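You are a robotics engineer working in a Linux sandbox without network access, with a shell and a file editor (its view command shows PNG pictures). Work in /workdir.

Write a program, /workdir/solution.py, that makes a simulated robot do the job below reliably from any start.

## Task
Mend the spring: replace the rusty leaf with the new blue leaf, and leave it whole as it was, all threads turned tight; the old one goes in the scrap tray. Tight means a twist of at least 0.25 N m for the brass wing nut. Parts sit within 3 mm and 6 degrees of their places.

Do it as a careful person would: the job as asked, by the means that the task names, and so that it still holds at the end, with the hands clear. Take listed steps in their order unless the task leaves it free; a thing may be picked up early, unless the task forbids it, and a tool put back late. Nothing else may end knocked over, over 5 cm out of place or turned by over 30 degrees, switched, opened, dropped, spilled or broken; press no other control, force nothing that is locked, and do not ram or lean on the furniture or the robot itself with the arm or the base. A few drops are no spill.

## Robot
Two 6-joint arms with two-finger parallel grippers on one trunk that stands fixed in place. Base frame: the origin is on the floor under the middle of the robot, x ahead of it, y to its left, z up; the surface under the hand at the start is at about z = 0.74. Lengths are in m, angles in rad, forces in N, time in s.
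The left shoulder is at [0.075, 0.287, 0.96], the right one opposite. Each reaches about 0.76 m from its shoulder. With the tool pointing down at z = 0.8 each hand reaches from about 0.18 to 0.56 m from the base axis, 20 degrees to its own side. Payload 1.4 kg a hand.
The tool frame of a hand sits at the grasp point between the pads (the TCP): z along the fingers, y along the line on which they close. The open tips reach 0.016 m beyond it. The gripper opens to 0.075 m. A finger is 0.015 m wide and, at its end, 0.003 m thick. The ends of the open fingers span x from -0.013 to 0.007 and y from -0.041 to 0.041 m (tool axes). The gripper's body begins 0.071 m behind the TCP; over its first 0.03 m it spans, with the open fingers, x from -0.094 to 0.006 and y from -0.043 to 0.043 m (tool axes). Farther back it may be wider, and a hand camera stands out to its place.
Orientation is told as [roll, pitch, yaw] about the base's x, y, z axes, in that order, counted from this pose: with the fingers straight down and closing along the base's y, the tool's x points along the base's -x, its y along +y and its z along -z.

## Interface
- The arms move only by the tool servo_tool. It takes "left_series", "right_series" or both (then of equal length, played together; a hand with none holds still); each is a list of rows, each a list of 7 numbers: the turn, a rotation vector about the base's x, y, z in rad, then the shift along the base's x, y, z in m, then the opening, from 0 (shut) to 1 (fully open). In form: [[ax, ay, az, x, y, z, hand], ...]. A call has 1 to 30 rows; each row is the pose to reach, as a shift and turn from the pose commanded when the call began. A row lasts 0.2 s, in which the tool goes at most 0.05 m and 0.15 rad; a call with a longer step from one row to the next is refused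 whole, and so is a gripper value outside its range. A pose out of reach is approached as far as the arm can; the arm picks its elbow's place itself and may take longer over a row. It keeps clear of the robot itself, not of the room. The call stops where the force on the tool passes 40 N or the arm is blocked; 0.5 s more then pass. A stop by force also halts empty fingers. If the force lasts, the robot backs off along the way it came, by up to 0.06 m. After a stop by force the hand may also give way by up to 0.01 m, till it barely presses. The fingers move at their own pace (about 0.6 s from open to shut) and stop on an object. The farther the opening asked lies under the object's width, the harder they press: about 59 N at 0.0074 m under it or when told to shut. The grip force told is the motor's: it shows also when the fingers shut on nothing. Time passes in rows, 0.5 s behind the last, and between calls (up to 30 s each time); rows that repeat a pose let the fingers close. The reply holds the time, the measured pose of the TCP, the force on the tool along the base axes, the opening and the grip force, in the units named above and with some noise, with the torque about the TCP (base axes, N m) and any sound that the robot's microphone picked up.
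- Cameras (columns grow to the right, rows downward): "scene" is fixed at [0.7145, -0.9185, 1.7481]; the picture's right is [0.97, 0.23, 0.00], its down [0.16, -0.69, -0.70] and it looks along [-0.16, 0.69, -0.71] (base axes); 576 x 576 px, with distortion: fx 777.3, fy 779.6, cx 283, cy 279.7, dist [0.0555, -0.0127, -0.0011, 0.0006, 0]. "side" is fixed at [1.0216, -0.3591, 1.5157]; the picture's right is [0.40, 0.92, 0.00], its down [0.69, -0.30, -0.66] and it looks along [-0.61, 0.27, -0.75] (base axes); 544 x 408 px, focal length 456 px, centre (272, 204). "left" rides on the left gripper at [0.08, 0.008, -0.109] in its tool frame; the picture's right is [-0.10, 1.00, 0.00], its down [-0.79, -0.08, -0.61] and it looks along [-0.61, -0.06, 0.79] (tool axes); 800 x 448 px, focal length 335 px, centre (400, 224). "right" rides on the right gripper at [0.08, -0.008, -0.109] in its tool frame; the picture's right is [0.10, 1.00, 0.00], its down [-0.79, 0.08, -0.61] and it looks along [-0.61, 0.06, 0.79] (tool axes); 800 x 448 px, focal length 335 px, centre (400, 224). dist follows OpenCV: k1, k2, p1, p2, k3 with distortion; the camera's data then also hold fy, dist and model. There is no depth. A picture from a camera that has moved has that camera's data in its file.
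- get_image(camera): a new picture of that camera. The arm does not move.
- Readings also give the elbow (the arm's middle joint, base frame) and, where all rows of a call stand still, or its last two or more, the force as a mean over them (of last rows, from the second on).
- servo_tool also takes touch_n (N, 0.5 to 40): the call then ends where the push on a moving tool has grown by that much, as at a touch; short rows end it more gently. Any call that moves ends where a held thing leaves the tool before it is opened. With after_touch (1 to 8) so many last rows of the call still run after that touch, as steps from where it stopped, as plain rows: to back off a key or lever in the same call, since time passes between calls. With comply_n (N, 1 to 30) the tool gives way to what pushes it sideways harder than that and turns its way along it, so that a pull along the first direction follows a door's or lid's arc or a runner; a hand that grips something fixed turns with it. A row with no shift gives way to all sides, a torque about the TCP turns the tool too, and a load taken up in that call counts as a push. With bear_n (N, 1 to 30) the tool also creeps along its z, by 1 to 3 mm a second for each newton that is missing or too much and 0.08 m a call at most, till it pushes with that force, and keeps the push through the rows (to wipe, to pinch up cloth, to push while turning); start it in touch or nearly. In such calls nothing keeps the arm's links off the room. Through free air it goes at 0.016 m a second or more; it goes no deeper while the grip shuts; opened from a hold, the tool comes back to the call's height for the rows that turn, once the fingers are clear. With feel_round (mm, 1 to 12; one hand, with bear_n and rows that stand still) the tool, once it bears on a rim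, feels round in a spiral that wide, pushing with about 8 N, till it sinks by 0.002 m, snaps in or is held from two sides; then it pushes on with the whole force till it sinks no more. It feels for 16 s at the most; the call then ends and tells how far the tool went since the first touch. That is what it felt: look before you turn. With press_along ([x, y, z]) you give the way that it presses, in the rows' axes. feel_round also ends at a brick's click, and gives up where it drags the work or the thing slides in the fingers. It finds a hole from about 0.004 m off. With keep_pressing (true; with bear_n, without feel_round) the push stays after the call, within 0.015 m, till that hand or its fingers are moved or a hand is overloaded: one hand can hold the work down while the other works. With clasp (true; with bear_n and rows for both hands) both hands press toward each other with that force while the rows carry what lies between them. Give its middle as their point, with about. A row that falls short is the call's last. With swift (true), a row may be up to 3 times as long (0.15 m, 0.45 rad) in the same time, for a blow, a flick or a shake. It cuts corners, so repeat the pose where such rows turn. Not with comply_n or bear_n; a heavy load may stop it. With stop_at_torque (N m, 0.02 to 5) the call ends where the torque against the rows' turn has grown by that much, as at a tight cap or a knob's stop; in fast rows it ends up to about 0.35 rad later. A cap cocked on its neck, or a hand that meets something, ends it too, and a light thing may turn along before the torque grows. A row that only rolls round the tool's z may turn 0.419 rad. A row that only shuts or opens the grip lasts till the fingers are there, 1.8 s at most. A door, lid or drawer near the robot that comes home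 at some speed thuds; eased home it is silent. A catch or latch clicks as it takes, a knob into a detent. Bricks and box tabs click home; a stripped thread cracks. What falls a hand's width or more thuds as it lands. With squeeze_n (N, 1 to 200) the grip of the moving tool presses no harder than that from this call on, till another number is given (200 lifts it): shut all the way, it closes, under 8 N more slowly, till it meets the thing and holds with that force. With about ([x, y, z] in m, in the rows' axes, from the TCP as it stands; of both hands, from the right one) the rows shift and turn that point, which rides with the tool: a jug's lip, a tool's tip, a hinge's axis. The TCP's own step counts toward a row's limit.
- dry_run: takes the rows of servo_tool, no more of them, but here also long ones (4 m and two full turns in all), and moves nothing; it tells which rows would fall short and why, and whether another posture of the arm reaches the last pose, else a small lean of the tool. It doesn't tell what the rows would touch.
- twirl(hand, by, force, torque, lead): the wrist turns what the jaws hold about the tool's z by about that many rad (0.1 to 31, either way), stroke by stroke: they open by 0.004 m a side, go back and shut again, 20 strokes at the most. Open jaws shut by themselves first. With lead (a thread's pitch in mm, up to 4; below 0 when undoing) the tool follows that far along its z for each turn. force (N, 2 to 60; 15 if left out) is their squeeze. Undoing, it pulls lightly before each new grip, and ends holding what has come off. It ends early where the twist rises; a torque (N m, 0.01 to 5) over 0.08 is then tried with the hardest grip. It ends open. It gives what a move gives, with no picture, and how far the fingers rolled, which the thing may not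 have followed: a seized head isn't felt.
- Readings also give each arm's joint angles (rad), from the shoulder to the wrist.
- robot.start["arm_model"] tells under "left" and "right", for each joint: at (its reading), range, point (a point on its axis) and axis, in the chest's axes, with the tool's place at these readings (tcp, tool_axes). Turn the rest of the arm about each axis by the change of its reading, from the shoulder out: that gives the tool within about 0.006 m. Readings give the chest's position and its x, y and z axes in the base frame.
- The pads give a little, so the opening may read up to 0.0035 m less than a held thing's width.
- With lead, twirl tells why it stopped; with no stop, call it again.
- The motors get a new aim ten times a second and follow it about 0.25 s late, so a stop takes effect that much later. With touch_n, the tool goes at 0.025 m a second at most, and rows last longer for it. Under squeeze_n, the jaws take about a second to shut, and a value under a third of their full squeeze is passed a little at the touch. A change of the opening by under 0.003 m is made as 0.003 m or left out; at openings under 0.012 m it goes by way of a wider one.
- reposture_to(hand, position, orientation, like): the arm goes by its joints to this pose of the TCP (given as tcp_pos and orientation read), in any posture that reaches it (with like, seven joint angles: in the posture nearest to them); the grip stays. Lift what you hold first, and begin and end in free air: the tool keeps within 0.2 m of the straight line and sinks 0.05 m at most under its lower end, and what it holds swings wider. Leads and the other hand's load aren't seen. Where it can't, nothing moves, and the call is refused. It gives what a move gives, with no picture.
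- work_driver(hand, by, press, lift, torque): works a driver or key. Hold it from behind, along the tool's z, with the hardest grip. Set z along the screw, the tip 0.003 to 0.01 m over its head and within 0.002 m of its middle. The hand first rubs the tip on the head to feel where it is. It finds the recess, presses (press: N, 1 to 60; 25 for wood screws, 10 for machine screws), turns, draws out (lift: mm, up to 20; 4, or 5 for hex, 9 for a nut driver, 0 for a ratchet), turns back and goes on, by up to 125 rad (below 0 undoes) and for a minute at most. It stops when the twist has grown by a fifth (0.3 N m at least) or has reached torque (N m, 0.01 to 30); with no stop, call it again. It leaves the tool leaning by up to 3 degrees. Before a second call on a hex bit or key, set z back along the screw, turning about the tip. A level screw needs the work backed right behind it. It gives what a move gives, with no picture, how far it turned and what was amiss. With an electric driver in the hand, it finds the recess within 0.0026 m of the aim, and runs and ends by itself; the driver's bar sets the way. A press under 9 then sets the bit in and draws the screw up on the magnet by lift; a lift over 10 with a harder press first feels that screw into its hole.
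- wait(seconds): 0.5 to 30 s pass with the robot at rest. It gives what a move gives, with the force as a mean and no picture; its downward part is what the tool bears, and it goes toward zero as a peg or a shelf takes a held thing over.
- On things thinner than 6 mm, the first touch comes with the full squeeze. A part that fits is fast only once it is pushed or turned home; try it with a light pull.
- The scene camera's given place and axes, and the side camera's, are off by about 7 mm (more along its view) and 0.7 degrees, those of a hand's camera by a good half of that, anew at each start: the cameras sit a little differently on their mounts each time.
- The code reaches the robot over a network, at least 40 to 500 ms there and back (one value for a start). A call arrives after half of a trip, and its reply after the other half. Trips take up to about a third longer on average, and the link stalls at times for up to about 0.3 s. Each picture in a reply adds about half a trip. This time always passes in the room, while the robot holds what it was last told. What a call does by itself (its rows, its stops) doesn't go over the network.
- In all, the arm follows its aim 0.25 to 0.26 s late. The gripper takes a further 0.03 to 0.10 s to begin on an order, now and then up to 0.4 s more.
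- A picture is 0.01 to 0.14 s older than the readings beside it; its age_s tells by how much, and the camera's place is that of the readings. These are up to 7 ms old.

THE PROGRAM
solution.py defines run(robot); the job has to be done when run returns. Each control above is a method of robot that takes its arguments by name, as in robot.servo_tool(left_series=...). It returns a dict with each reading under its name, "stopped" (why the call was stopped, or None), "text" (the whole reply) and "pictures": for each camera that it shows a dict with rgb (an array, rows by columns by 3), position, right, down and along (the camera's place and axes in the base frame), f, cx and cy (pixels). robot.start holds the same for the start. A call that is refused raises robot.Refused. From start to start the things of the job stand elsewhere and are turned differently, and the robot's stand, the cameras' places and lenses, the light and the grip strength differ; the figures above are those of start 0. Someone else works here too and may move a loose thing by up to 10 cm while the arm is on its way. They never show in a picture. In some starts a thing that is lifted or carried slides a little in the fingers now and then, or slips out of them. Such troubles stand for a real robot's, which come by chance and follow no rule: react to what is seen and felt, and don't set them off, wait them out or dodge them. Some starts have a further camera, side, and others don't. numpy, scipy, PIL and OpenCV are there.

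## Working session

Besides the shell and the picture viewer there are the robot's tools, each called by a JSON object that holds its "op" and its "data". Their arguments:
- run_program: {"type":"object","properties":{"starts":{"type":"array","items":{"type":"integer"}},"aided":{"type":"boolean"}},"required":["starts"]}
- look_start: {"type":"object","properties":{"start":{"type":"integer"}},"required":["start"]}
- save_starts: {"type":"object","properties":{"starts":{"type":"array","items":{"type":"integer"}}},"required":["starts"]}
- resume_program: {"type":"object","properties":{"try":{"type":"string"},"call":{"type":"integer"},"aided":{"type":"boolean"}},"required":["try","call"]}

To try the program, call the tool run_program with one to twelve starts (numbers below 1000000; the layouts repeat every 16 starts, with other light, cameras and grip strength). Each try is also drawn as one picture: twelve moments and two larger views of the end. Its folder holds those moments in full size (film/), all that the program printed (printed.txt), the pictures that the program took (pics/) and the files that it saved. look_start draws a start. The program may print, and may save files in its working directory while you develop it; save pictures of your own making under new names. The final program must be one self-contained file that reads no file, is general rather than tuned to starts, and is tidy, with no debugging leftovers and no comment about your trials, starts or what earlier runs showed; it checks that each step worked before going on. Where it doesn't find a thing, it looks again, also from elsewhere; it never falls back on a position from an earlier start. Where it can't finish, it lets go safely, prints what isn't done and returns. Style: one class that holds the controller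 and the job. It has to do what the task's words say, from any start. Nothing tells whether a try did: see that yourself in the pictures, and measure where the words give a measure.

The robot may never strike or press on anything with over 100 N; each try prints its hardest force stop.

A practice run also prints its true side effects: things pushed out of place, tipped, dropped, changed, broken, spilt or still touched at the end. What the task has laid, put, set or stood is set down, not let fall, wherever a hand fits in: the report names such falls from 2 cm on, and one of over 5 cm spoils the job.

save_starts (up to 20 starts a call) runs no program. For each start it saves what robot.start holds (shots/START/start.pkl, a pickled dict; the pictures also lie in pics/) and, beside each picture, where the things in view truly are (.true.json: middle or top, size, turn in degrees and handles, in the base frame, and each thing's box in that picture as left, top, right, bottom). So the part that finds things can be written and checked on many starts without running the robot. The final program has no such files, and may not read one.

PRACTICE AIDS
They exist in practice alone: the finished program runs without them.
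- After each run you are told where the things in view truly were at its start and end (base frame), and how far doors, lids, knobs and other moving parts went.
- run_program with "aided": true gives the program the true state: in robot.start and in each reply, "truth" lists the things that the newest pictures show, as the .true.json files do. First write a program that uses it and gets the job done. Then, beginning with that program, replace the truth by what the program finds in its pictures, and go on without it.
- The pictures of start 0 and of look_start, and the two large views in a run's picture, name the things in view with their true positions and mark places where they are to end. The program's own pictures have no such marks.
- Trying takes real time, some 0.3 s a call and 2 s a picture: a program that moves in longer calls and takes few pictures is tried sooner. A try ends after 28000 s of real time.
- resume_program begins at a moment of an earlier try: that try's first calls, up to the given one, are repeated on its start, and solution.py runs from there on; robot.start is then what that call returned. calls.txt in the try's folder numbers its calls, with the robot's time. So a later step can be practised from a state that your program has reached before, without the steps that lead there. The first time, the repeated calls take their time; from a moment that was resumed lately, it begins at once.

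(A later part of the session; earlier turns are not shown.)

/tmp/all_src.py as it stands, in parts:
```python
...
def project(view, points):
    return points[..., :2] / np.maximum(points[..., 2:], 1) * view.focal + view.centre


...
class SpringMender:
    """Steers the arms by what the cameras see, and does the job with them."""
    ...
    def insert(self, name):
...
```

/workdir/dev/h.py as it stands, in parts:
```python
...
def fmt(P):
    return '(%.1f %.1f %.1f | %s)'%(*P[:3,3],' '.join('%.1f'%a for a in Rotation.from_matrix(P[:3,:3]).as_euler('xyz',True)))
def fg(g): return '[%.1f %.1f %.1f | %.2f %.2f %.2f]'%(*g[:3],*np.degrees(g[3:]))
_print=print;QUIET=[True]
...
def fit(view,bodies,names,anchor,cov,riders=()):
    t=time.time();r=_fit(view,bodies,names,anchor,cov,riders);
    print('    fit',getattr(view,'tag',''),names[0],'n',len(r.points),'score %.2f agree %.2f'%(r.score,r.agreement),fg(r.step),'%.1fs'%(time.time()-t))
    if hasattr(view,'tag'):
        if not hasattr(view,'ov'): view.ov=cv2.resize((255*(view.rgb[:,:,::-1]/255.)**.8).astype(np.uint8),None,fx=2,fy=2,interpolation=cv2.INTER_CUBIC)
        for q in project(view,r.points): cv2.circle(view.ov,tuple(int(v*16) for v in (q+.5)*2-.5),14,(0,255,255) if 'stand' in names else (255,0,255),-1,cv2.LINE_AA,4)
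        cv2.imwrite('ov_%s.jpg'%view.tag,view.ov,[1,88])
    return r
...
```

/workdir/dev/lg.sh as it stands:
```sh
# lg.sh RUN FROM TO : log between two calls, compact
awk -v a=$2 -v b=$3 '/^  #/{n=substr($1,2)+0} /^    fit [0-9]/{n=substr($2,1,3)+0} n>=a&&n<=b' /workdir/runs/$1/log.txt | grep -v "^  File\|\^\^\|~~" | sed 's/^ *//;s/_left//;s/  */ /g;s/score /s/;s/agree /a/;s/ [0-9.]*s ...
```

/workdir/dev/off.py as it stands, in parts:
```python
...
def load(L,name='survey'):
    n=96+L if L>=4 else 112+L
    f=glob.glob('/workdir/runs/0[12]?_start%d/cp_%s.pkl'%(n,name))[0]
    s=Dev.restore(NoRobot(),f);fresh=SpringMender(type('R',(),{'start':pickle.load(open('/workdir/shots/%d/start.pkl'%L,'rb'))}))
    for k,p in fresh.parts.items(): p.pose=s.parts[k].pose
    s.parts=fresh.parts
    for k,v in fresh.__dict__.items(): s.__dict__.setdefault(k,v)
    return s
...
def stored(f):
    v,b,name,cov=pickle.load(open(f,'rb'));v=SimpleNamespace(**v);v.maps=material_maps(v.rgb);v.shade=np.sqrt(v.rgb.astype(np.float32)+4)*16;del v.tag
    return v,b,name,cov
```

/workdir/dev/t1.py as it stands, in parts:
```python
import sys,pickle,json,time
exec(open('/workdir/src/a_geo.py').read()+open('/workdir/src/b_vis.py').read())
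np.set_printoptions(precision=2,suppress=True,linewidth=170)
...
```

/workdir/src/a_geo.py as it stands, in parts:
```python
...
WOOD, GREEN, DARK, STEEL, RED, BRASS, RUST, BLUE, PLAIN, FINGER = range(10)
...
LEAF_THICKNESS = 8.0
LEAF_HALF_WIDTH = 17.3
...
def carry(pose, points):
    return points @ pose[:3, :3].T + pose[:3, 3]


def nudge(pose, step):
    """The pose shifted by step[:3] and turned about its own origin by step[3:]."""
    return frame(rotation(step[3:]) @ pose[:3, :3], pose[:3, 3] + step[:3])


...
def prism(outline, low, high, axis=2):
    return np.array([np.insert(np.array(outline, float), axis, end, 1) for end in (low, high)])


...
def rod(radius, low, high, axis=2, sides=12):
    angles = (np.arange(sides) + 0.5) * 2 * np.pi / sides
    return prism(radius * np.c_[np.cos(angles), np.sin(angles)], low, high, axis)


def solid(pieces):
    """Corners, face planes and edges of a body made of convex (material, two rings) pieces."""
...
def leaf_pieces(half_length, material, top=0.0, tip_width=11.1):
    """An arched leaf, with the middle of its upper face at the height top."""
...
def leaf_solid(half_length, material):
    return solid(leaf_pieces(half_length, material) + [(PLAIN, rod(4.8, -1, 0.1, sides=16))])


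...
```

View /workdir/start0/pics/000_side.png

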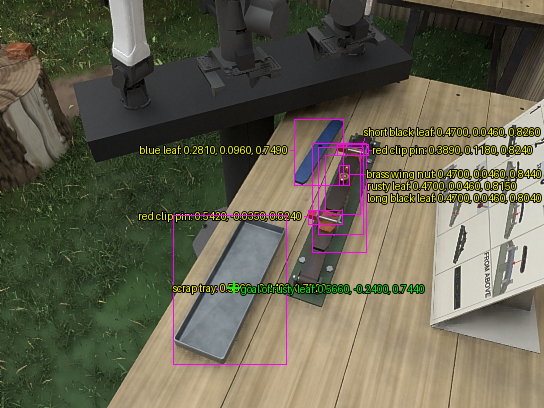

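```bash
cd /workdir; cat dev/x11.py; ls runs | tail -20; ls runs/023_start4 | head -80; sh dev/lg.sh 022_start4 209 290 | head -120
```

```text
from h import *
from h import _print
def run(robot):
    s=Dev.restore(robot,'/workdir/runs/022_start4/cp_7.pkl');name='blue leaf';p=s.parts[name]
    try:
        hand,goal=s.fetch(name);arm=s.arms[hand];above=shift(z=118.3-84)@goal
        s.travel(hand,s.aim_held(hand,shift(y=-45,z=10)@above));s.measure_held(hand)
        s.move(hand,s.aim_held(hand,above),tolerance=2,stride=6);s.checkpoint('above')
        for off in ((2.5,0),(-2.5,1.5),(0,-3)):
            s.move(hand,s.aim_held(hand,shift(*off)@above),tolerance=1.5,stride=6)
            s.press(hand,s.aim_held(hand,shift(*off,-7)@above));print('before',fmt(s.place_of(name)))
            r=s.robot.servo_tool(left_series=[[0,0,0,0,0,0,0]]*3,bear_n=5,feel_round=5,press_along=[0,0,-1]);s.take_readings(r)
            print(r['text']);print('after',fmt(s.place_of(name)),'cmd-joints',arm.command-arm.joints,'sag',arm.sag*1e3)
            s.play(hand,[arm.command]*2);print('hold',fmt(s.place_of(name)))
            arm.command,arm.lead=arm.joints,-arm.sag-arm.load*forward(arm,arm.joints)[1][2]/JOINT_STIFFNESS
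            s.measure_held(hand)
            s.move(hand,s.aim_held(hand,above),tolerance=2,stride=6)
    finally: s.dump()
019_start105
019_start106
019_start107
020_start108
020_start109
020_start110
020_start111
020_start112
020_start113
020_start114
020_start115
021_start0
021_start11
021_start3
021_start4
022_start0
022_start11
022_start3
022_start4
023_start4
calls.txt
cp_above.pkl
film
film.png
log.pkl
log.txt
m_212_left_blueleaf.pkl
m_214_left_blueleaf.pkl
m_224_left_blueleaf.pkl
m_230_left_blueleaf.pkl
m_240_left_blueleaf.pkl
m_250_left_blueleaf.pkl
ov_212_left.jpg
ov_214_left.jpg
ov_224_left.jpg
ov_230_left.jpg
ov_240_left.jpg
ov_250_left.jpg
pics
printed.txt
solution.py
fit 209 stand n 171 s0.80 a0.51 [1.5 -0.5 2.1 | -0.57 0.23 0.16]
fit 209 rusty leaf n 185 s0.69 a0.49 [0.1 -2.6 -0.0 | -0.14 0.21 -0.08]
meas rusty leaf True (258.7 -139.9 21.4 | -0.1 0.2 1.9) 
== checkpoint 7 call 209
=== step 7 put on the blue leaf
#211 t554 l -> (-201 110 92) off [-0.1 5.7 -0.1 | 0.93 0.01 0.18] F [ 0. 1. -1.] M [-0.03 0.01 -0.01] w 52.7 
fit 212 stand n 279 s0.88 a0.76 [-2.7 1.6 -1.3 | -0.12 0.02 0.39]
fit 212 blue leaf n 242 s0.92 a0.82 [2.8 -1.5 0.3 | 0.04 0.10 -0.28]
meas blue leaf True (-196.0 107.2 17.7 | 0.0 0.1 -15.6) 
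#213 t556 l -> (-198 108 46) off [0.4 4.4 0.9 | 1.07 -0.24 -0.05] F [1. 0. 2.] M [0. 0. 0.01] w 52.7 
#214 t558 l -> (-198 108 46) off [-0.4 0.3 -1.3 | 0.01 -0.00 -0.04] F [-1. -2. 1.] M [ 0.03 -0.06 -0.02] w 52.7 
fit 215 stand n 371 s0.87 a0.67 [0.6 -1.4 -0.5 | -0.28 0.17 -0.50]
fit 215 blue leaf n 296 s0.88 a0.68 [-0.2 0.2 0.5 | 0.11 0.05 0.32]
meas blue leaf True (-196.2 107.5 17.9 | 0.1 0.0 -15.3) 
#216 t561 l -> (-198 108 22) off [0.4 3.1 -0.5 | 0.59 -0.17 0.09] F [-1. -1. 1.] M [ 0. 0. -0.04] w 52.7 
#217 t562 l -> (-198 108 22) off [0.3 0.8 -1.0 | 0.03 -0.04 -0.03] F [-1. 0. 0.] M [0.02 0.01 0.02] w 52.7 
#218 open left 0 -> 34.9 f 55
#219 t567 l -> (-198 108 56) off [1.0 1.8 -0.6 | 0.19 -0.14 -0.15] F [-0. 1. -7.] M [ 0.04 -0.01 -0.05] w 34.9 
#221 t575 l -> (2 -45 132) off [5.9 1.4 1.5 | 0.54 -1.09 0.05] F [-0. -0. -3.] M [-0.03 0.05 -0.02] w 34.9 
fit 222 stand n 196 s0.71 a0.69 [1.4 0.9 -5.9 | -0.32 -1.19 -0.25]
fit 222 blue leaf n 243 s0.77 a0.91 [1.2 -0.1 2.7 | 0.16 -1.54 -0.18]
meas blue leaf True (4.3 -43.4 132.6 | -0.5 -0.4 179.9) in hand (3.4 0.1 0.8 | -179.8 1.5 0.2)
#223 t579 l -> (3 -0 119) off [0.8 -0.2 0.2 | 0.40 -0.35 0.16] F [-4. -2. -6.] M [0.01 0.05 0.03] w 34.9 
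fit 224 stand n 204 s0.88 a0.98 [-0.7 0.7 0.3 | -0.08 0.40 0.42]
fit 224 blue leaf n 242 s0.85 a0.77 [-0.7 0.2 -0.1 | 0.13 0.61 0.17]
meas blue leaf True (1.9 -0.6 118.2 | -0.4 1.2 179.9) in hand (2.8 -0.1 1.0 | -179.7 0.9 0.0)
#225 t582 l -> (3 0 119) off [1.4 0.1 0.0 | 0.13 -0.76 0.02] F [-2. -1. -5.] M [0.02 0.01 0.03] w 34.9 
#226 t583 l -> (3 0 119) off [1.5 1.2 -0.8 | -0.01 -0.25 -0.27] F [-1. -1. -5.] M [-0.03 -0.01 0.06] w 34.9 
#227 t585 l -> (3 0 119) off [1.4 0.8 -0.8 | 0.05 -0.25 -0.09] F [ 2. 1. -4.] M [-0.04 0.06 -0.01] w 34.9 
#228 t586 l -> (3 0 119) off [1.1 0.3 -0.5 | 0.05 -0.25 -0.20] F [ 3. 2. -5.] M [-0.04 -0.01 0.01] w 34.9 
#229 t588 l -> (3 0 119) off [-0.4 0.3 -0.4 | 0.07 0.26 0.21] F [-1. 0. -5.] M [-0.04 -0.05 -0.01] w 34.9 
#230 t591 l -> (3 0 103) off [1.8 1.7 12.5 | 0.52 -0.50 0.21] F [4. 2. 4.] M [-0.06 0.09 -0.01] w 34.9 
fit 231 stand n 215 s0.86 a0.99 [-0.7 0.1 0.7 | -0.12 -0.11 0.02]
fit 231 blue leaf n 242 s0.83 a0.80 [0.1 -0.0 -0.1 | 0.01 -0.06 -0.00]
meas blue leaf True (1.9 1.7 114.4 | -0.6 0.4 -179.7) in hand (2.9 -0.0 1.1 | -179.7 1.0 0.0)
#232 t593 l -> (3 0 119) off [-0.3 -0.2 -1.8 | 0.03 0.15 0.19] F [ 2. 1. -6.] M [0.01 0.04 0.02] w 34.9 
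fit 233 stand n 213 s0.87 a0.96 [-0.9 -0.1 0.6 | -0.21 0.18 0.01]
fit 233 blue leaf n 242 s0.84 a0.81 [0.3 0.0 0.4 | -0.90 -0.29 -0.07]
meas blue leaf True (-0.4 0.3 116.5 | -1.0 -0.3 -179.8) in hand (3.2 -0.1 0.7 | 179.4 1.2 0.1)
#234 t596 l -> (3 0 119) off [0.4 0.0 0.2 | -0.01 -0.16 -0.11] F [-4. -3. -6.] M [0.05 0.01 0.03] w 34.9 
#235 t599 l -> (3 0 103) off [3.4 1.9 12.2 | 0.55 -1.02 -0.09] F [4. 2. 3.] M [-0.06 0.07 0.01] w 34.9 
fit 236 stand n 204 s0.88 a0.98 [-0.7 0.1 0.3 | 0.01 -0.07 -0.01]
fit 236 blue leaf n 241 s0.83 a0.83 [0.2 -0.1 0.3 | 0.12 0.07 0.02]
meas blue leaf True (2.9 2.0 115.0 | -0.4 1.1 179.9) in hand (3.4 0.0 0.4 | 179.5 1.2 0.1)
#237 t602 l -> (3 0 119) off [0.1 0.0 -1.3 | -0.04 -0.20 -0.19] F [-2. -2. -6.] M [-0.03 -0.03 0.01] w 34.9 
fit 238 stand n 214 s0.91 a0.99 [-0.6 -0.6 0.4 | -0.06 0.14 -0.03]
fit 238 blue leaf n 242 s0.84 a0.74 [-0.4 0.2 -0.6 | -1.72 0.04 -0.04]
meas blue leaf True (0.3 0.2 116.3 | -1.8 0.3 179.9) in hand (3.0 -0.2 1.0 | 177.8 1.1 0.1)
#239 t604 l -> (4 0 119) off [0.4 -0.6 0.6 | 0.28 -0.50 -0.01] F [-3. -3. -5.] M [ 0.02 -0.05 0.03] w 34.9 
#240 t607 l -> (4 0 103) off [3.0 1.1 12.0 | 0.41 -0.88 -0.01] F [4. 2. 4.] M [0.04 0.11 0.02] w 34.9 
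fit 241 stand n 172 s0.90 a0.97 [-0.3 0.4 -0.1 | 0.18 -0.07 0.13]
fit 241 blue leaf n 241 s0.85 a0.74 [0.6 -0.3 0.7 | 3.51 -1.01 0.07]
meas blue leaf True (3.7 1.7 115.0 | 3.1 -0.1 -179.9) in hand (3.6 0.1 0.2 | -178.7 2.1 0.0)
#242 t610 l -> (4 -0 119) off [0.1 1.4 -1.9 | -0.24 0.37 -0.05] F [ 3. 3. -5.] M [-0.06 0. -0.06] w 34.9 
fit 243 stand n 232 s0.82 a0.97 [0.3 -0.9 1.3 | -0.03 -0.11 -0.21]
fit 243 blue leaf n 241 s0.82 a0.72 [-0.1 -0.0 -0.0 | -0.43 1.00 -0.05]
meas blue leaf True (-0.0 2.3 115.9 | -0.2 0.5 -179.9) in hand (3.5 0.1 0.2 | -179.1 1.1 0.1)
#244 t613 l -> (2 -0 119) off [-1.7 0.1 0.4 | -0.09 -0.04 -0.05] F [ 2. 1. -8.] M [-0.06 -0.01 -0.01] w 34.9 
#245 t614 l -> (2 -0 119) off [0.4 0.5 1.7 | 0.09 -0.31 -0.10] F [-2. -1. -6.] M [-0.02 -0.01 -0.03] w 34.9 
#246 t616 l -> (2 -0 119) off [0.5 0.1 2.0 | 0.03 -0.20 -0.10] F [-2. -0. -4.] M [-0.04 0.01 -0.05] w 34.9 
#247 t618 l -> (2 -0 119) off [1.1 -0.2 1.9 | 0.40 -0.12 0.33] F [-3. -2. -4.] M [-0.06 0. -0.04] w 34.9 
#248 t619 l -> (2 -0 119) off [0.6 0.8 1.6 | 0.41 -0.17 0.32] F [-2. -0. -4.] M [-0.01 0.05 0.02] w 34.9 
#249 t621 l -> (2 -0 119) off [0.0 0.1 -0.2 | 0.07 -0.02 0.02] F [ 0. -2. -4.] M [-0.04 0.04 0.03] w 34.9 
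#250 t623 l -> (2 -0 103) off [1.8 1.3 12.0 | 0.31 -0.39 0.02] F [2. 2. 3.] M [-0.08 0.02 0.03] w 34.9 
fit 251 stand n 210 s0.86 a0.97 [-0.4 0.6 -0.8 | 0.10 0.01 0.10]
fit 251 blue leaf n 241 s0.81 a0.76 [-0.4 0.1 -0.6 | -0.20 0.08 0.06]
meas blue leaf True (0.9 1.0 113.8 | -0.4 0.5 -180.0) in hand (3.1 -0.0 0.9 | -179.3 1.1 0.0)
#252 t626 l -> (3 0 119) off [-1.5 -0.7 -2.2 | -0.02 0.26 -0.06] F [-3. -2. -6.] M [0.02 0.03 0.05] w 34.9 
#253 t628 l -> (3 0 119) off [0.3 0.1 -0.1 | -0.01 -0.03 0.00] F [-5. -2. -6.] M [0.01 0.01 0.02] w 34.9 
fit 254 stand n 205 s0.88 a0.98 [-0.7 -0.4 0.3 | -0.14 0.13 0.09]
fit 254 blue leaf n 242 s0.85 a0.74 [0.0 0.0 -0.0 | -0.48 -0.10 -0.01]
meas blue leaf True (0.5 0.4 118.2 | -0.6 0.0 179.9) in hand (3.1 -0.1 0.9 | -179.8 1.2 0.0)
#255 t630 l -> (3 -1 119) off [1.0 0.5 0.1 | 0.17 -0.14 -0.07] F [-2. -1. -5.] M [ 0.03 -0.02 0.04] w 34.9 
#256 t632 l -> (3 -1 119) off [0.3 -0.7 0.3 | -0.45 -0.07 -0.03] F [-2. -2. -5.] M [-0.01 0.03 0.03] w 34.9 
#257 t635 l -> (3 -1 103) off [2.7 0.5 11.8 | 0.07 -0.53 -0.13] F [3. 1. 2.] M [ 0.01 0.02 -0.04] w 34.9 
fit 258 stand n 229 s0.83 a0.96 [0.1 0.4 -0.0 | 0.33 0.06 0.16]
fit 258 blue leaf n 243 s0.84 a0.78 [0.3 0.1 0.3 | 1.13 -0.23 0.04]
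meas blue leaf True (2.1 -1.2 114.5 | 1.2 0.4 179.9) in hand (3.4 -0.1 0.6 | -178.7 1.4 -0.0)
#259 t638 l -> (3 0 119) off [0.9 0.8 -2.7 | -0.24 0.13 -0.08] F [ 3. 2. -5.] M [-0.07 0.04 -0.04] w 34.9 
#260 t639 l -> (3 0 119) off [0.9 0.8 -2.3 | 0.05 0.15 -0.18] F [ 4. 3. -5.] M [-0.05 0.04 -0.02] w 34.9 
#261 t641 l -> (3 0 119) off [1.1 0.8 -0.8 | 0.16 0.10 -0.18] F [ 4. 2. -5.] M [-0.01 0.01 -0.06] w 34.9 
fit 262 stand n 220 s0.82 a0.98 [-0.1 -1.2 0.9 | -0.10 -0.02 -0.17]
fit 262 blue leaf n 240 s0.82 a0.79 [-0.3 -0.1 -0.2 | -0.99 0.56 -0.06]
meas blue leaf True (1.3 1.7 116.8 | -1.3 0.5 179.9) in hand (3.1 -0.0 0.8 | -179.7 0.8 0.0)
#263 t644 l -> (3 1 119) off [0.7 -0.9 3.2 | 0.17 -0.36 0.12] F [-3. -2. -6.] M [ 0.01 -0. 0. ] w 34.9 
#264 t645 l -> (3 1 119) off [-0.2 -0.8 1.8 | -0.08 -0.09 0.23] F [-3. -3. -5.] M [-0.02 0.02 0.04] w 34.9 
#265 t647 l -> (3 1 119) off [2.3 1.7 1.3 | 0.24 -0.63 -0.00] F [ 0. 0. -5.] M [-0.03 0.06 0.01] w 34.9 
#266 t648 l -> (3 1 119) off [0.4 0.2 0.8 | -0.07 -0.08 -0.01] F [ 1. 1. -4.] M [-0.01 0.05 0.03] w 34.9 
#267 t651 l -> (3 1 103) off [1.4 1.0 11.6 | 0.11 -0.45 -0.00] F [4. 1. 2.] M [-0.08 0.07 0.04] w 34.9 
fit 268 stand n 205 s0.86 a0.96 [-0.4 1.5 -0.4 | -0.08 -0.09 0.13]
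fit 268 blue leaf n 242 s0.83 a0.79 [-0.1 0.1 -0.3 | -0.92 -0.49 -0.07]
meas blue leaf True (1.5 1.6 113.6 | -1.0 -0.1 179.8) in hand (3.0 -0.1 1.1 | 179.4 1.3 0.1)
#269 t654 l -> (3 0 120) off [-1.3 -2.1 -2.7 | -0.15 0.48 -0.11] F [ 0. -1. -7.] M [0. 0.03 0.01] w 34.9 
#270 t656 l -> (3 0 120) off [-0.4 -0.8 -1.1 | -0.15 0.36 0.00] F [-2. -1. -6.] M [ 0.03 -0.01 0.03] w 34.9 
fit 271 stand n 228 s0.93 a0.96 [-0.1 -0.8 0.4 | 0.06 0.18 0.11]
fit 271 blue leaf n 243 s0.85 a0.79 [0.4 0.1 0.7 | 1.61 0.98 0.10]
meas blue leaf True (-0.9 -0.2 117.9 | 1.7 0.7 -180.0) in hand (3.4 -0.2 0.5 | -179.0 0.4 -0.0)
#272 t658 l -> (5 -1 119) off [-0.0 0.6 1.0 | -0.05 -0.05 -0.15] F [-3. -0. -6.] M [-0.05 0.01 -0.05] w 34.9 
#273 t661 l -> (5 -1 103) off [2.0 1.9 12.2 | 0.78 -0.76 -0.11] F [3. 2. 2.] M [-0.11 0.02 -0.01] w 34.9 
fit 274 stand n 218 s0.86 a0.98 [0.2 -0.4 -0.2 | -0.03 -0.15 -0.16]
fit 274 blue leaf n 242 s0.82 a0.84 [-0.3 -0.2 -0.3 | -0.01 -0.34 0.03]
meas blue leaf True (3.4 1.3 114.0 | -0.8 0.3 -179.9) in hand (3.1 -0.0 0.8 | -179.0 0.7 -0.0)
#275 t664 l -> (3 -0 119) off [-1.2 -1.2 -3.0 | -0.29 0.33 0.04] F [ 2. 1. -7.] M [-0.01 0.04 0.02] w 34.9 
#276 t666 l -> (3 -0 119) off [-1.4 -1.0 -2.0 | -0.29 0.44 0.04] F [ 0. -0. -7.] M [ 0.01 -0. 0.01] w 34.9 
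#277 t667 l -> (3 -0 119) off [-0.7 -0.5 -1.6 | -0.22 0.22 0.04] F [ 2. 1. -7.] M [-0.04 0.04 0.03] w 34.9 
fit 278 stand n 212 s0.90 a0.97 [-0.6 0.3 0.6 | 0.08 0.07 0.08]
fit 278 blue leaf n 242 s0.84 a0.72 [0.2 0.0 0.4 | -0.19 0.19 -0.08]
meas blue leaf True (-0.8 -0.6 116.8 | -0.0 -0.0 179.9) in hand (3.3 -0.0 0.5 | -179.2 0.5 0.1)
#279 t670 l -> (2 1 119) off [-0.3 -0.8 -0.9 | 0.03 -0.00 0.02] F [ 1. -0. -8.] M [-0.04 0.01 0.05] w 34.9 
#280 t672 l -> (2 1 119) off [1.1 0.4 1.9 | 0.16 -0.17 0.14] F [ 1. 1. -6.] M [-0.01 -0.01 0. ] w 34.9 
#281 t673 l -> (2 1 119) off [1.3 1.0 2.0 | 0.17 -0.29 0.13] F [ 7. 2. -5.] M [-0.05 0.04 0.04] w 34.9 
#282 t675 l -> (2 1 119) off [0.2 0.3 -0.1 | 0.04 -0.12 0.02] F [ 5. 3. -5.] M [-0.02 0.05 0.01] w 34.9 
#283 t677 l -> (2 1 103) off [1.6 2.2 12.3 | 0.48 -0.75 0.04] F [ 1. -1. -0.] M [0.02 0.01 0.07] w 34.9 
fit 284 stand n 224 s0.79 a0.98 [-0.9 1.4 -0.1 | -0.08 -0.09 0.06]
fit 284 blue leaf n 241 s0.82 a0.73 [0.5 -0.0 0.6 | -1.01 -0.50 -0.04]
meas blue leaf True (-0.4 3.0 115.0 | -1.5 0.3 179.9) in hand (3.8 -0.0 -0.1 | 179.8 1.0 0.1)
#285 t680 l -> (4 0 118) off [0.0 0.6 2.7 | 0.05 -0.09 -0.01] F [-3. -3. -4.] M [0.03 0.01 0.03] w 34.9 
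#286 t682 l -> (4 0 118) off [0.7 0.4 1.9 | -0.07 -0.10 -0.02] F [-2. -2. -5.] M [0.01 0.02 0.04] w 34.9 
fit 287 stand n 205 s0.91 a0.99 [-0.7 -0.8 0.3 | -0.22 -0.09 -0.09]
fit 287 blue leaf n 242 s0.84 a0.84 [-0.5 -0.0 -0.7 | -0.75 0.02 0.01]
```

View /workdir/runs/023_start4/ov_224_left.jpg

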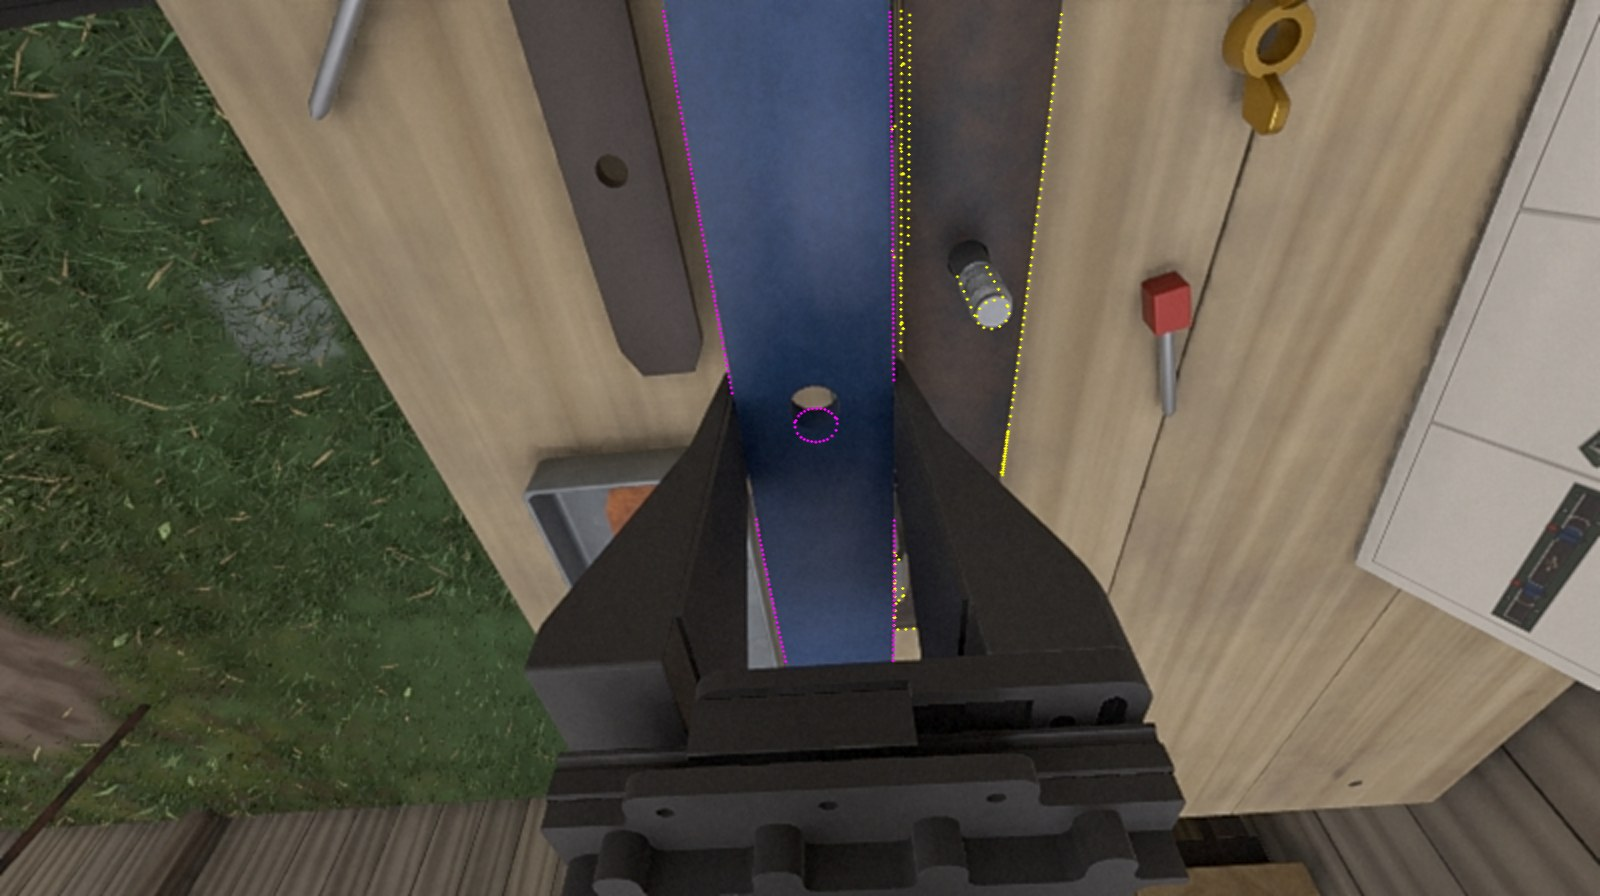

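```bash
cd /workdir; cat runs/023_start4/log.txt | cut -c1-260 | tail -70
```

```text
  #236 t608 l -> (-4 2 120) off [-0.2 -0.5 -0.3 | -0.02 0.07 -0.10] F [ 3.  3. -6.] M [0.01 0.05 0.05] w 34.9 
  #237 t610 l -> (-4 2 113) off [0.3 0.3 5.2 | 0.17 -0.21 -0.04] F [ 2.  1. -1.] M [-0.05 -0.01  0.03] w 34.9 
before (-2.2 1.8 116.5 | -0.2 0.2 180.0)
time: 627.4
left_tcp_pos: [0.4316, 0.2275, 0.8565]
left_orientation: [-0.03, -0.019, -0.735]
left_force: [-3.5, 0.2, 2.4]
left_mean force: [-0.48, -0.59, 1.98]
left_moment: [-0.03, 0.04, -0.03]
left_grip_width: 0.0349
left_grasp_force: 55.3
left_joint angles: [0.234, 0.63, 0.0, 1.485, 1.023, 1.536, -0.501]
left_elbow: [0.2311, 0.2589, 1.1732]
right_tcp_pos: [0.269, -0.3639, 0.9982]
right_orientation: [0.007, -0.033, 0.004]
right_force: [0.8, -0.2, 0.0]
right_mean force: [0.03, 0.01, 0.01]
right_moment: [-0.03, -0.02, -0.01]
right_grip_width: 0.075
right_grasp_force: 0.1
right_joint angles: [-0.257, -0.068, 0.0, 1.815, 1.367, 1.555, -0.26]
right_elbow: [0.062, -0.2999, 1.223]
left joints allow a turn about the tool's z of: [1.571, -2.618]
the left tool went since the first touch: [-0.0002, 0.001, 0.0]
chest position: [-0.0001, -0.0001, 0.9599]
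chest axes: [[1.0, 0.0, 0.0], [0.0, 1.0, 0.0], [0.0, 0.0, 1.0]]
after (-1.9 1.0 115.8 | 0.6 0.5 180.0) cmd-joints [ 0.   -0.02 -0.   -0.    0.02  0.  ] sag [-0.22 -2.76 -2.09  6.7  -0.87 -0.22]
hold (-1.9 1.0 115.8 | 0.6 0.5 180.0)
    fit 240_left stand n 216 score 0.92 agree 0.99 [0.4 -0.2 1.2 | -0.25 0.26 -0.16] 0.1s
    fit 240_left blue leaf n 239 score 0.98 agree 0.84 [2.2 -0.0 -2.7 | 1.52 -0.57 -0.01] 0.1s
    meas blue leaf True (-3.9 1.4 112.4 | 1.9 -0.0 -179.9) in hand (0.8 -0.1 4.5 | -179.1 1.9 -0.1)
  #241 t631 l -> (1 0 123) off [0.1 3.7 -5.0 | 0.99 0.43 0.45] F [-0.  0. -3.] M [-0.14  0.03  0.02] w 34.9 
  #242 t633 l -> (1 0 123) off [0.9 2.5 -4.4 | 0.66 0.24 0.04] F [-0.  0. -5.] M [-0.03  0.09  0.05] w 34.9 
  #243 t634 l -> (1 0 123) off [1.7 2.3 -4.2 | 0.78 0.14 0.04] F [ 0. -0. -7.] M [-0.02  0.06  0.03] w 34.9 
  #244 t636 l -> (1 -3 123) off [3.8 4.9 -4.1 | 0.91 -0.26 -0.17] F [ 3.  3. -6.] M [-0.05  0.05  0.  ] w 34.9 
  #245 t637 l -> (1 -3 123) off [4.0 4.4 -4.3 | 1.14 -0.47 0.01] F [-1.  1. -6.] M [ 0.    0.01 -0.03] w 34.9 
  #246 t639 l -> (1 -3 123) off [4.2 3.6 -4.0 | 0.91 -0.48 -0.05] F [ 1.  2. -6.] M [ 0.    0.01 -0.01] w 34.9 
  #247 t640 l -> (1 -3 116) off [3.5 4.1 2.5 | 1.16 -0.76 0.07] F [ 2.  1. -4.] M [-0.01 -0.04 -0.04] w 34.9 
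before (3.6 1.2 113.8 | -1.2 0.8 -179.9)
time: 658.0
left_tcp_pos: [0.4376, 0.2229, 0.8563]
left_orientation: [-0.004, -0.023, -0.733]
left_force: [-7.0, 1.3, 2.5]
left_mean force: [-0.71, -0.58, 1.82]
left_moment: [-0.05, 0.02, -0.02]
left_grip_width: 0.0349
left_grasp_force: 54.9
left_joint angles: [0.25, 0.642, 0.0, 1.464, 1.016, 1.557, -0.485]
left_elbow: [0.2329, 0.2559, 1.171]
right_tcp_pos: [0.269, -0.3639, 0.9982]
right_orientation: [0.007, -0.033, 0.004]
right_force: [0.2, 0.4, 0.2]
right_mean force: [-0.04, -0.01, -0.05]
right_moment: [0.0, 0.01, -0.02]
right_grip_width: 0.075
right_grasp_force: 0.0
right_joint angles: [-0.257, -0.068, 0.0, 1.815, 1.367, 1.555, -0.26]
right_elbow: [0.062, -0.2999, 1.223]
left joints allow a turn about the tool's z of: [1.571, -2.618]
the left tool went since the first touch: [-0.0001, 0.0002, -0.0003]
chest position: [-0.0002, -0.0001, 0.9599]
chest axes: [[1.0, 0.0, 0.0001], [0.0, 1.0, 0.0], [-0.0001, 0.0, 1.0]]
after (3.4 2.5 112.6 | 0.5 0.1 -179.7) cmd-joints [ 0.01 -0.08  0.03  0.02  0.01  0.01] sag [-0.22 -2.76 -2.09  6.7  -0.87 -0.22]
hold (3.4 2.5 112.6 | 0.5 0.1 -179.7)
    fit 250_left stand n 212 score 0.82 agree 0.98 [-1.0 1.7 1.5 | -0.06 0.26 0.13] 0.1s
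    fit 250_left blue leaf n 242 score 0.98 agree 0.89 [2.4 0.0 0.8 | 0.42 -0.23 0.08] 0.1s
    meas blue leaf True (1.1 1.5 113.1 | 1.0 0.0 -179.8) in hand (3.2 -0.1 3.6 | -178.7 2.2 -0.2)
  #251 t662 l -> (3 0 122) off [3.3 3.5 -4.3 | 0.95 -0.12 0.44] F [ 3.  1. -2.] M [-0.13  0.16  0.14] w 34.9 
  #252 t663 l -> (3 0 122) off [2.5 3.6 -4.1 | 0.96 -0.24 0.49] F [ 3.  1. -4.] M [-0.07  0.11  0.12] w 34.9 
  #253 t665 l -> (3 0 122) off [2.7 3.3 -4.1 | 0.96 -0.24 0.44] F [-0. -1. -5.] M [-0.03  0.11  0.18] w 34.9 
```

```bash
cd /workdir; cat dev/zoom.py; ls runs/023_start4/pics | head -30; python3 - <<'E'
import sys;sys.path.insert(0,'dev')
from off import *
ims=[]
for f in ['212_left','214_left','224_left','230_left','240_left','250_left']:
    v,b,name,cov=stored('runs/023_start4/m_%s_blueleaf.pkl'%f)
    r=fit(v,b,[name],b[name][1],cov)
    P=b[name][1]@nudge(np.eye(4),r.step)
    c=project(v,P[:3,3]);x0,y0=(c-30).astype(int)
    crop=v.rgb[y0:y0+60,x0:x0+60].astype(float);crop=(255*(crop/255)**.55).astype(np.uint8)
    im=cv2.resize(crop[...,::-1],None,fx=6,fy=6,interpolation=cv2.INTER_CUBIC)
    a=np.linspace(0,6.28,24)
    for z,col in((0,(255,0,255)),(-8,(0,255,255))):
        for q in project(v,carry(P,np.c_[4.8*np.cos(a),4.8*np.sin(a),a*0+z])): cv2.circle(im,tuple(((q-(x0,y0)+.5)*6-.5).round().astype(int).tolist()),1,col,-1)
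    ims.append(im)
cv2.imwrite('view/z.png',np.vstack([np.hstack(ims[:3]),np.hstack(ims[3:])]))
E
```

```text
import cv2,sys,numpy as np
def zoom(im,x0,y0,x1,y1,s,gamma=.7,grid=20):
    if isinstance(im,str): im=cv2.imread(im)
    c=im[y0:y1,x0:x1]; c=(255*(c/255.)**gamma).astype(np.uint8)
    c=cv2.resize(c,None,fx=s,fy=s,interpolation=cv2.INTER_CUBIC)
    for x in range(-(-x0//grid)*grid,x1,grid):
        X=int((x-x0+.5)*s); cv2.line(c,(X,0),(X,8),(0,255,255),1); cv2.putText(c,str(x),(X-12,20),0,.4,(0,255,255),1)
    for y in range(-(-y0//grid)*grid,y1,grid):
        Y=int((y-y0+.5)*s); cv2.line(c,(0,Y),(8,Y),(0,255,255),1); cv2.putText(c,str(y),(10,Y+4),0,.4,(0,255,255),1)
    return c
if __name__=='__main__':
    a=sys.argv
    cv2.imwrite('/workdir/view/'+a[1]+'.png',zoom(a[2],*[int(x) for x in a[3].split(',')],float(a[4])))
247_left.json
247_left.png
250_left.json
250_left.png
253_left.json
253_left.png
263_left.json
263_left.png
270_left.json
270_left.png
281_left.json
281_left.png
291_left.json
291_left.png
    fit  blue leaf n 242 score 0.99 agree 0.95 [1.5 -1.4 0.1 | 0.02 -0.21 -0.31] 0.2s
    fit  blue leaf n 286 score 0.99 agree 0.95 [-0.3 0.0 0.2 | 0.03 -0.20 0.16] 0.3s
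    fit  blue leaf n 238 score 0.96 agree 0.88 [-4.2 0.1 1.5 | 0.17 -0.77 0.01] 0.3s
    fit  blue leaf n 218 score 0.97 agree 0.86 [-0.0 0.1 0.7 | -0.83 -0.38 0.08] 0.4s
    fit  blue leaf n 239 score 0.98 agree 0.84 [2.2 -0.0 -2.7 | 1.52 -0.57 -0.01] 0.3s
    fit  blue leaf n 242 score 0.98 agree 0.89 [2.4 0.0 0.8 | 0.42 -0.23 0.08] 0.3s
```

View /workdir/view/z.png

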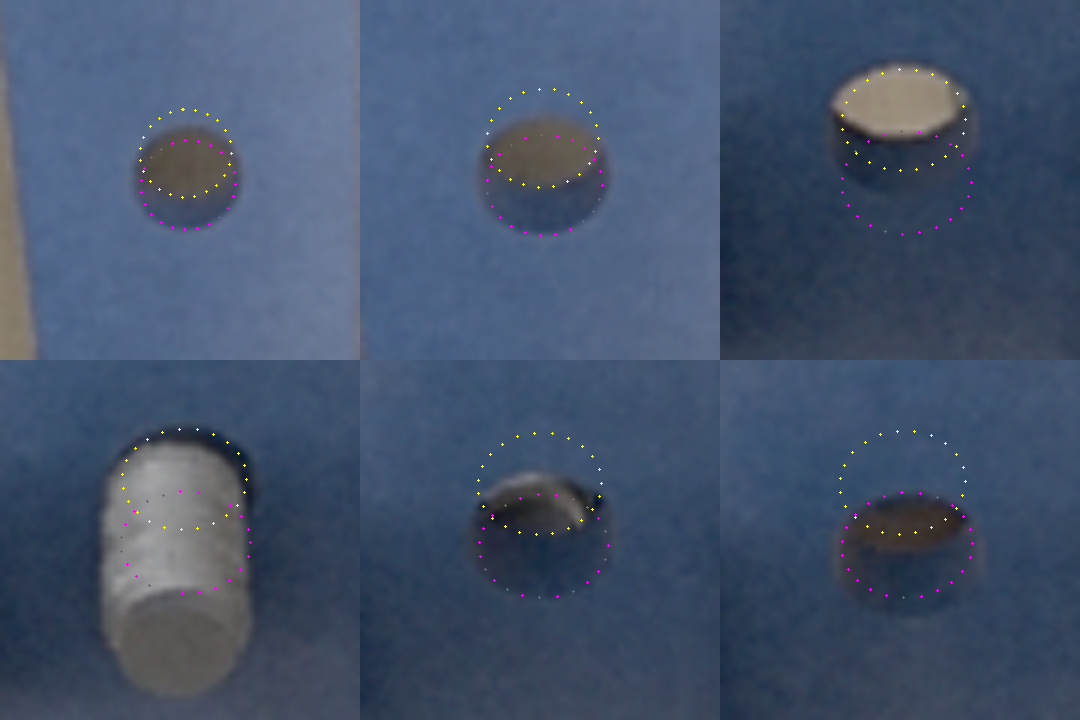

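```bash
cd /workdir; python3 - <<'E'
import re
s=open('src/a_geo.py').read()
s=s.replace('''    return solid(leaf_pieces(half_length, material) + [(PLAIN, rod(4.8, -1, 0.1, sides=16))])
''','''    """A loose leaf: its flat middle is cut into wedges round the bolt hole."""
    pieces, hole = leaf_pieces(half_length, material), rod(5.4, 0, 1)[0, :, :2]
    rim = np.clip(8 * hole, (-23.5, -LEAF_HALF_WIDTH), (23.5, LEAF_HALF_WIDTH))
    del pieces[len(pieces) // 2]
    return solid(pieces + [(material, prism([hole[i - 1], rim[i - 1], rim[i], hole[i]], -LEAF_THICKNESS, 0))
                           for i in range(len(hole))])
''')
open('src/a_geo.py','w').write(s)
E
cat > dev/o8.py <<'E'
import sys;sys.path.insert(0,'/workdir/dev')
from off import *
QUIET[0]=True
F=SpringMender(type('R',(),{'start':pickle.load(open('/workdir/shots/0/start.pkl','rb'))}))
def one(f,covs=None):
    v,b,name,cov=stored(f)
    b={k:((F.parts[k].shape if k in F.parts else sh),P) for k,(sh,P) in b.items()}
    t=time.time();r=fit(v,b,[name],b[name][1],cov)
    P=b[name][1]@nudge(np.eye(4),r.step)
    _print(f[-32:],'n',len(r.points),'s%.2f a%.2f'%(r.score,r.agreement),fg(r.step),'in hand',fmt(inv(b['gripper'][1])@P),'bias %.2f'%getattr(r,'bias',0),'%.1fs'%(time.time()-t))
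    c=project(v,P[:3,3]);x0,y0=(c-30).astype(int)
    crop=v.rgb[y0:y0+60,x0:x0+60].astype(float);crop=(255*(crop/255)**.55).astype(np.uint8)
    im=cv2.resize(crop[...,::-1],None,fx=4,fy=4,interpolation=cv2.INTER_CUBIC)
    for q in project(v,r.points): cv2.circle(im,tuple(((q-(x0,y0)+.5)*4-.5).round().astype(int).tolist()),1,(255,0,255),-1)
    return im
if __name__=='__main__':
    ims=[one(f) for f in sys.argv[1:]]
    while len(ims)%6: ims.append(ims[0]*0)
    cv2.imwrite('/workdir/view/z.png',np.vstack([np.hstack(ims[i:i+6]) for i in range(0,len(ims),6)]))
E
python3 dev/o8.py runs/023_start4/m_*blue* $(ls runs/022_start4/m_2[23]*blue*) $(ls runs/022_start11/m_2[01]*blue* | head -6)
```

```text
Traceback (most recent call last):
  File "/workdir/dev/o8.py", line 17, in <module>
    ims=[one(f) for f in sys.argv[1:]]
         ~~~^^^
  File "/workdir/dev/o8.py", line 10, in one
    _print(f[-32:],'n',len(r.points),'s%.2f a%.2f'%(r.score,r.agreement),fg(r.step),'in hand',fmt(inv(b['gripper'][1])@P),'bias %.2f'%getattr(r,'bias',0),'%.1fs'%(time.time()-t))
    ^^^^^^
NameError: name '_print' is not defined. Did you mean: 'print'?
```

View /workdir/view/z.png

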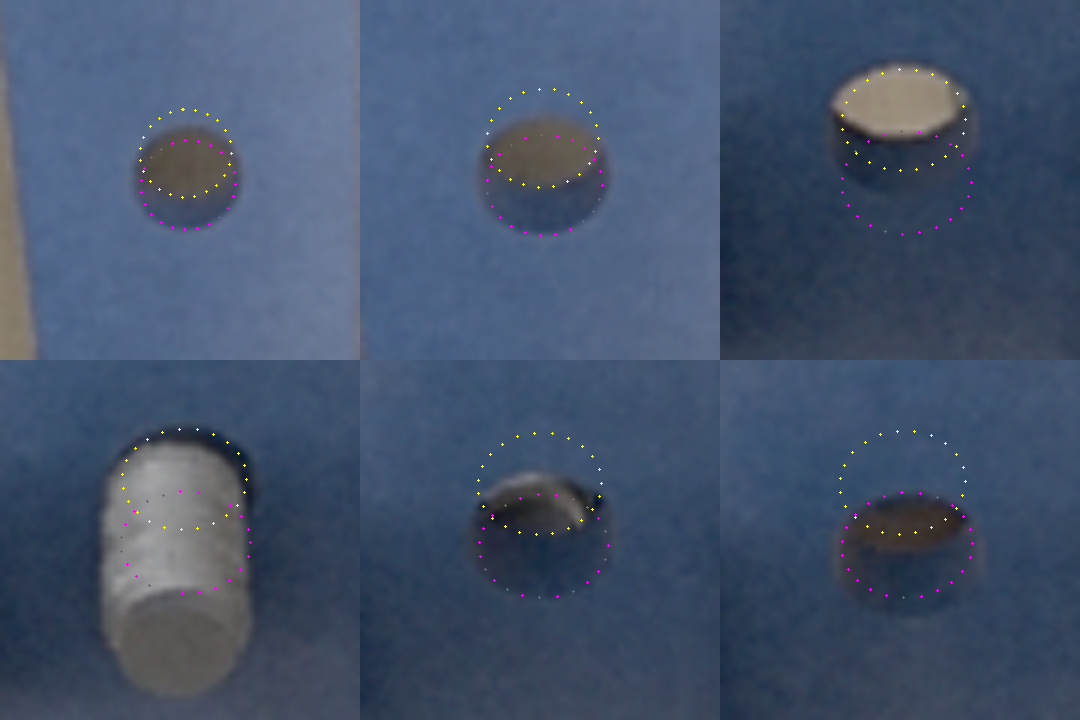

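```bash
cd /workdir; sed -i 's/^from off import \*/from off import *\nfrom h import _print/' dev/o8.py; python3 dev/o8.py runs/023_start4/m_*blue* $(ls runs/022_start4/m_2[23]*blue*) $(ls runs/022_start11/m_2[01]*blue* | head -6); rm -f log.txt
```

```text
3_start4/m_212_left_blueleaf.pkl n 274 s1.00 a0.93 [2.0 -1.4 0.3 | 0.02 -0.10 -0.32] in hand (2.9 8.0 75.4 | 179.3 0.1 0.0) bias 0.10 0.3s
3_start4/m_214_left_blueleaf.pkl n 316 s0.99 a0.93 [0.4 -0.0 0.4 | 0.04 -0.07 0.16] in hand (2.6 4.6 28.4 | 179.0 0.1 0.1) bias 0.00 0.3s
3_start4/m_224_left_blueleaf.pkl n 262 s0.93 a0.90 [-1.5 0.1 0.2 | 0.20 -0.89 0.00] in hand (1.4 -0.1 3.9 | -179.8 1.1 -0.0) bias 0.26 0.4s
3_start4/m_230_left_blueleaf.pkl n 241 s0.97 a0.91 [4.4 0.0 -0.4 | 0.36 -0.11 0.14] in hand (3.0 -0.1 2.9 | -179.5 1.1 -0.2) bias -0.09 0.4s
3_start4/m_240_left_blueleaf.pkl n 261 s0.94 a0.83 [2.6 0.0 -2.7 | 0.96 -0.53 -0.02] in hand (1.3 -0.1 4.5 | -179.7 1.9 -0.1) bias 0.10 0.4s
3_start4/m_250_left_blueleaf.pkl n 264 s0.94 a0.85 [0.7 0.0 0.5 | -0.13 -0.35 0.08] in hand (1.5 -0.1 4.0 | -179.3 2.3 -0.2) bias 0.07 0.4s
2_start4/m_222_left_blueleaf.pkl n 262 s0.93 a0.88 [0.6 -0.2 3.4 | 0.56 -0.91 -0.13] in hand (2.8 0.2 0.1 | -179.4 0.9 0.1) bias -0.61 0.4s
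2_start4/m_224_left_blueleaf.pkl n 262 s0.93 a0.84 [-2.4 0.2 -1.7 | -0.23 0.73 0.14] in hand (1.0 -0.1 2.6 | 179.9 0.8 0.0) bias -0.26 0.4s
2_start4/m_231_left_blueleaf.pkl n 262 s0.94 a0.88 [-1.2 0.1 -1.0 | -0.56 0.09 0.00] in hand (1.6 -0.1 2.0 | 179.7 0.8 0.0) bias -0.31 0.4s
2_start4/m_233_left_blueleaf.pkl n 259 s0.94 a0.83 [-0.9 0.0 -0.5 | -1.00 -0.13 -0.06] in hand (2.0 -0.1 1.6 | 179.3 1.1 0.1) bias -0.32 0.4s
2_start4/m_236_left_blueleaf.pkl n 261 s0.95 a0.87 [-1.1 0.0 -0.7 | -0.75 0.17 -0.00] in hand (2.2 -0.1 1.5 | 178.6 1.1 0.1) bias -0.31 0.4s
2_start4/m_238_left_blueleaf.pkl n 261 s0.95 a0.78 [-1.3 0.3 -1.1 | -3.20 0.15 -0.05] in hand (2.1 -0.3 1.5 | 176.3 1.0 0.1) bias -0.26 0.4s
_start11/m_201_left_blueleaf.pkl n 276 s1.00 a0.92 [1.2 2.0 0.3 | 0.06 0.02 0.04] in hand (3.8 -2.0 74.8 | 179.7 0.2 -0.2) bias 0.03 0.3s
_start11/m_203_left_blueleaf.pkl n 325 s0.99 a0.89 [-1.0 0.3 0.5 | 0.07 0.01 0.31] in hand (3.2 0.6 28.2 | 179.5 0.1 0.2) bias -0.01 0.3s
_start11/m_209_left_blueleaf.pkl n 289 s0.94 a0.85 [0.4 -0.3 3.0 | 0.82 -0.50 -0.08] in hand (3.3 0.3 1.8 | -179.2 0.5 0.1) bias -0.78 0.4s
_start11/m_211_left_blueleaf.pkl n 285 s0.94 a0.81 [-2.2 0.1 -1.9 | -0.09 0.17 0.11] in hand (2.3 0.1 3.1 | -179.3 0.3 0.0) bias -0.48 0.5s
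_start11/m_215_left_blueleaf.pkl n 286 s0.95 a0.82 [-1.3 0.1 -1.3 | 0.38 0.07 -0.02] in hand (2.4 0.1 3.0 | -179.3 0.3 0.0) bias -0.47 0.5s
_start11/m_217_left_blueleaf.pkl n 288 s0.95 a0.83 [-1.2 0.1 -0.9 | 0.08 -0.00 0.05] in hand (2.5 0.1 2.9 | -179.3 0.3 0.0) bias -0.59 0.4s
```

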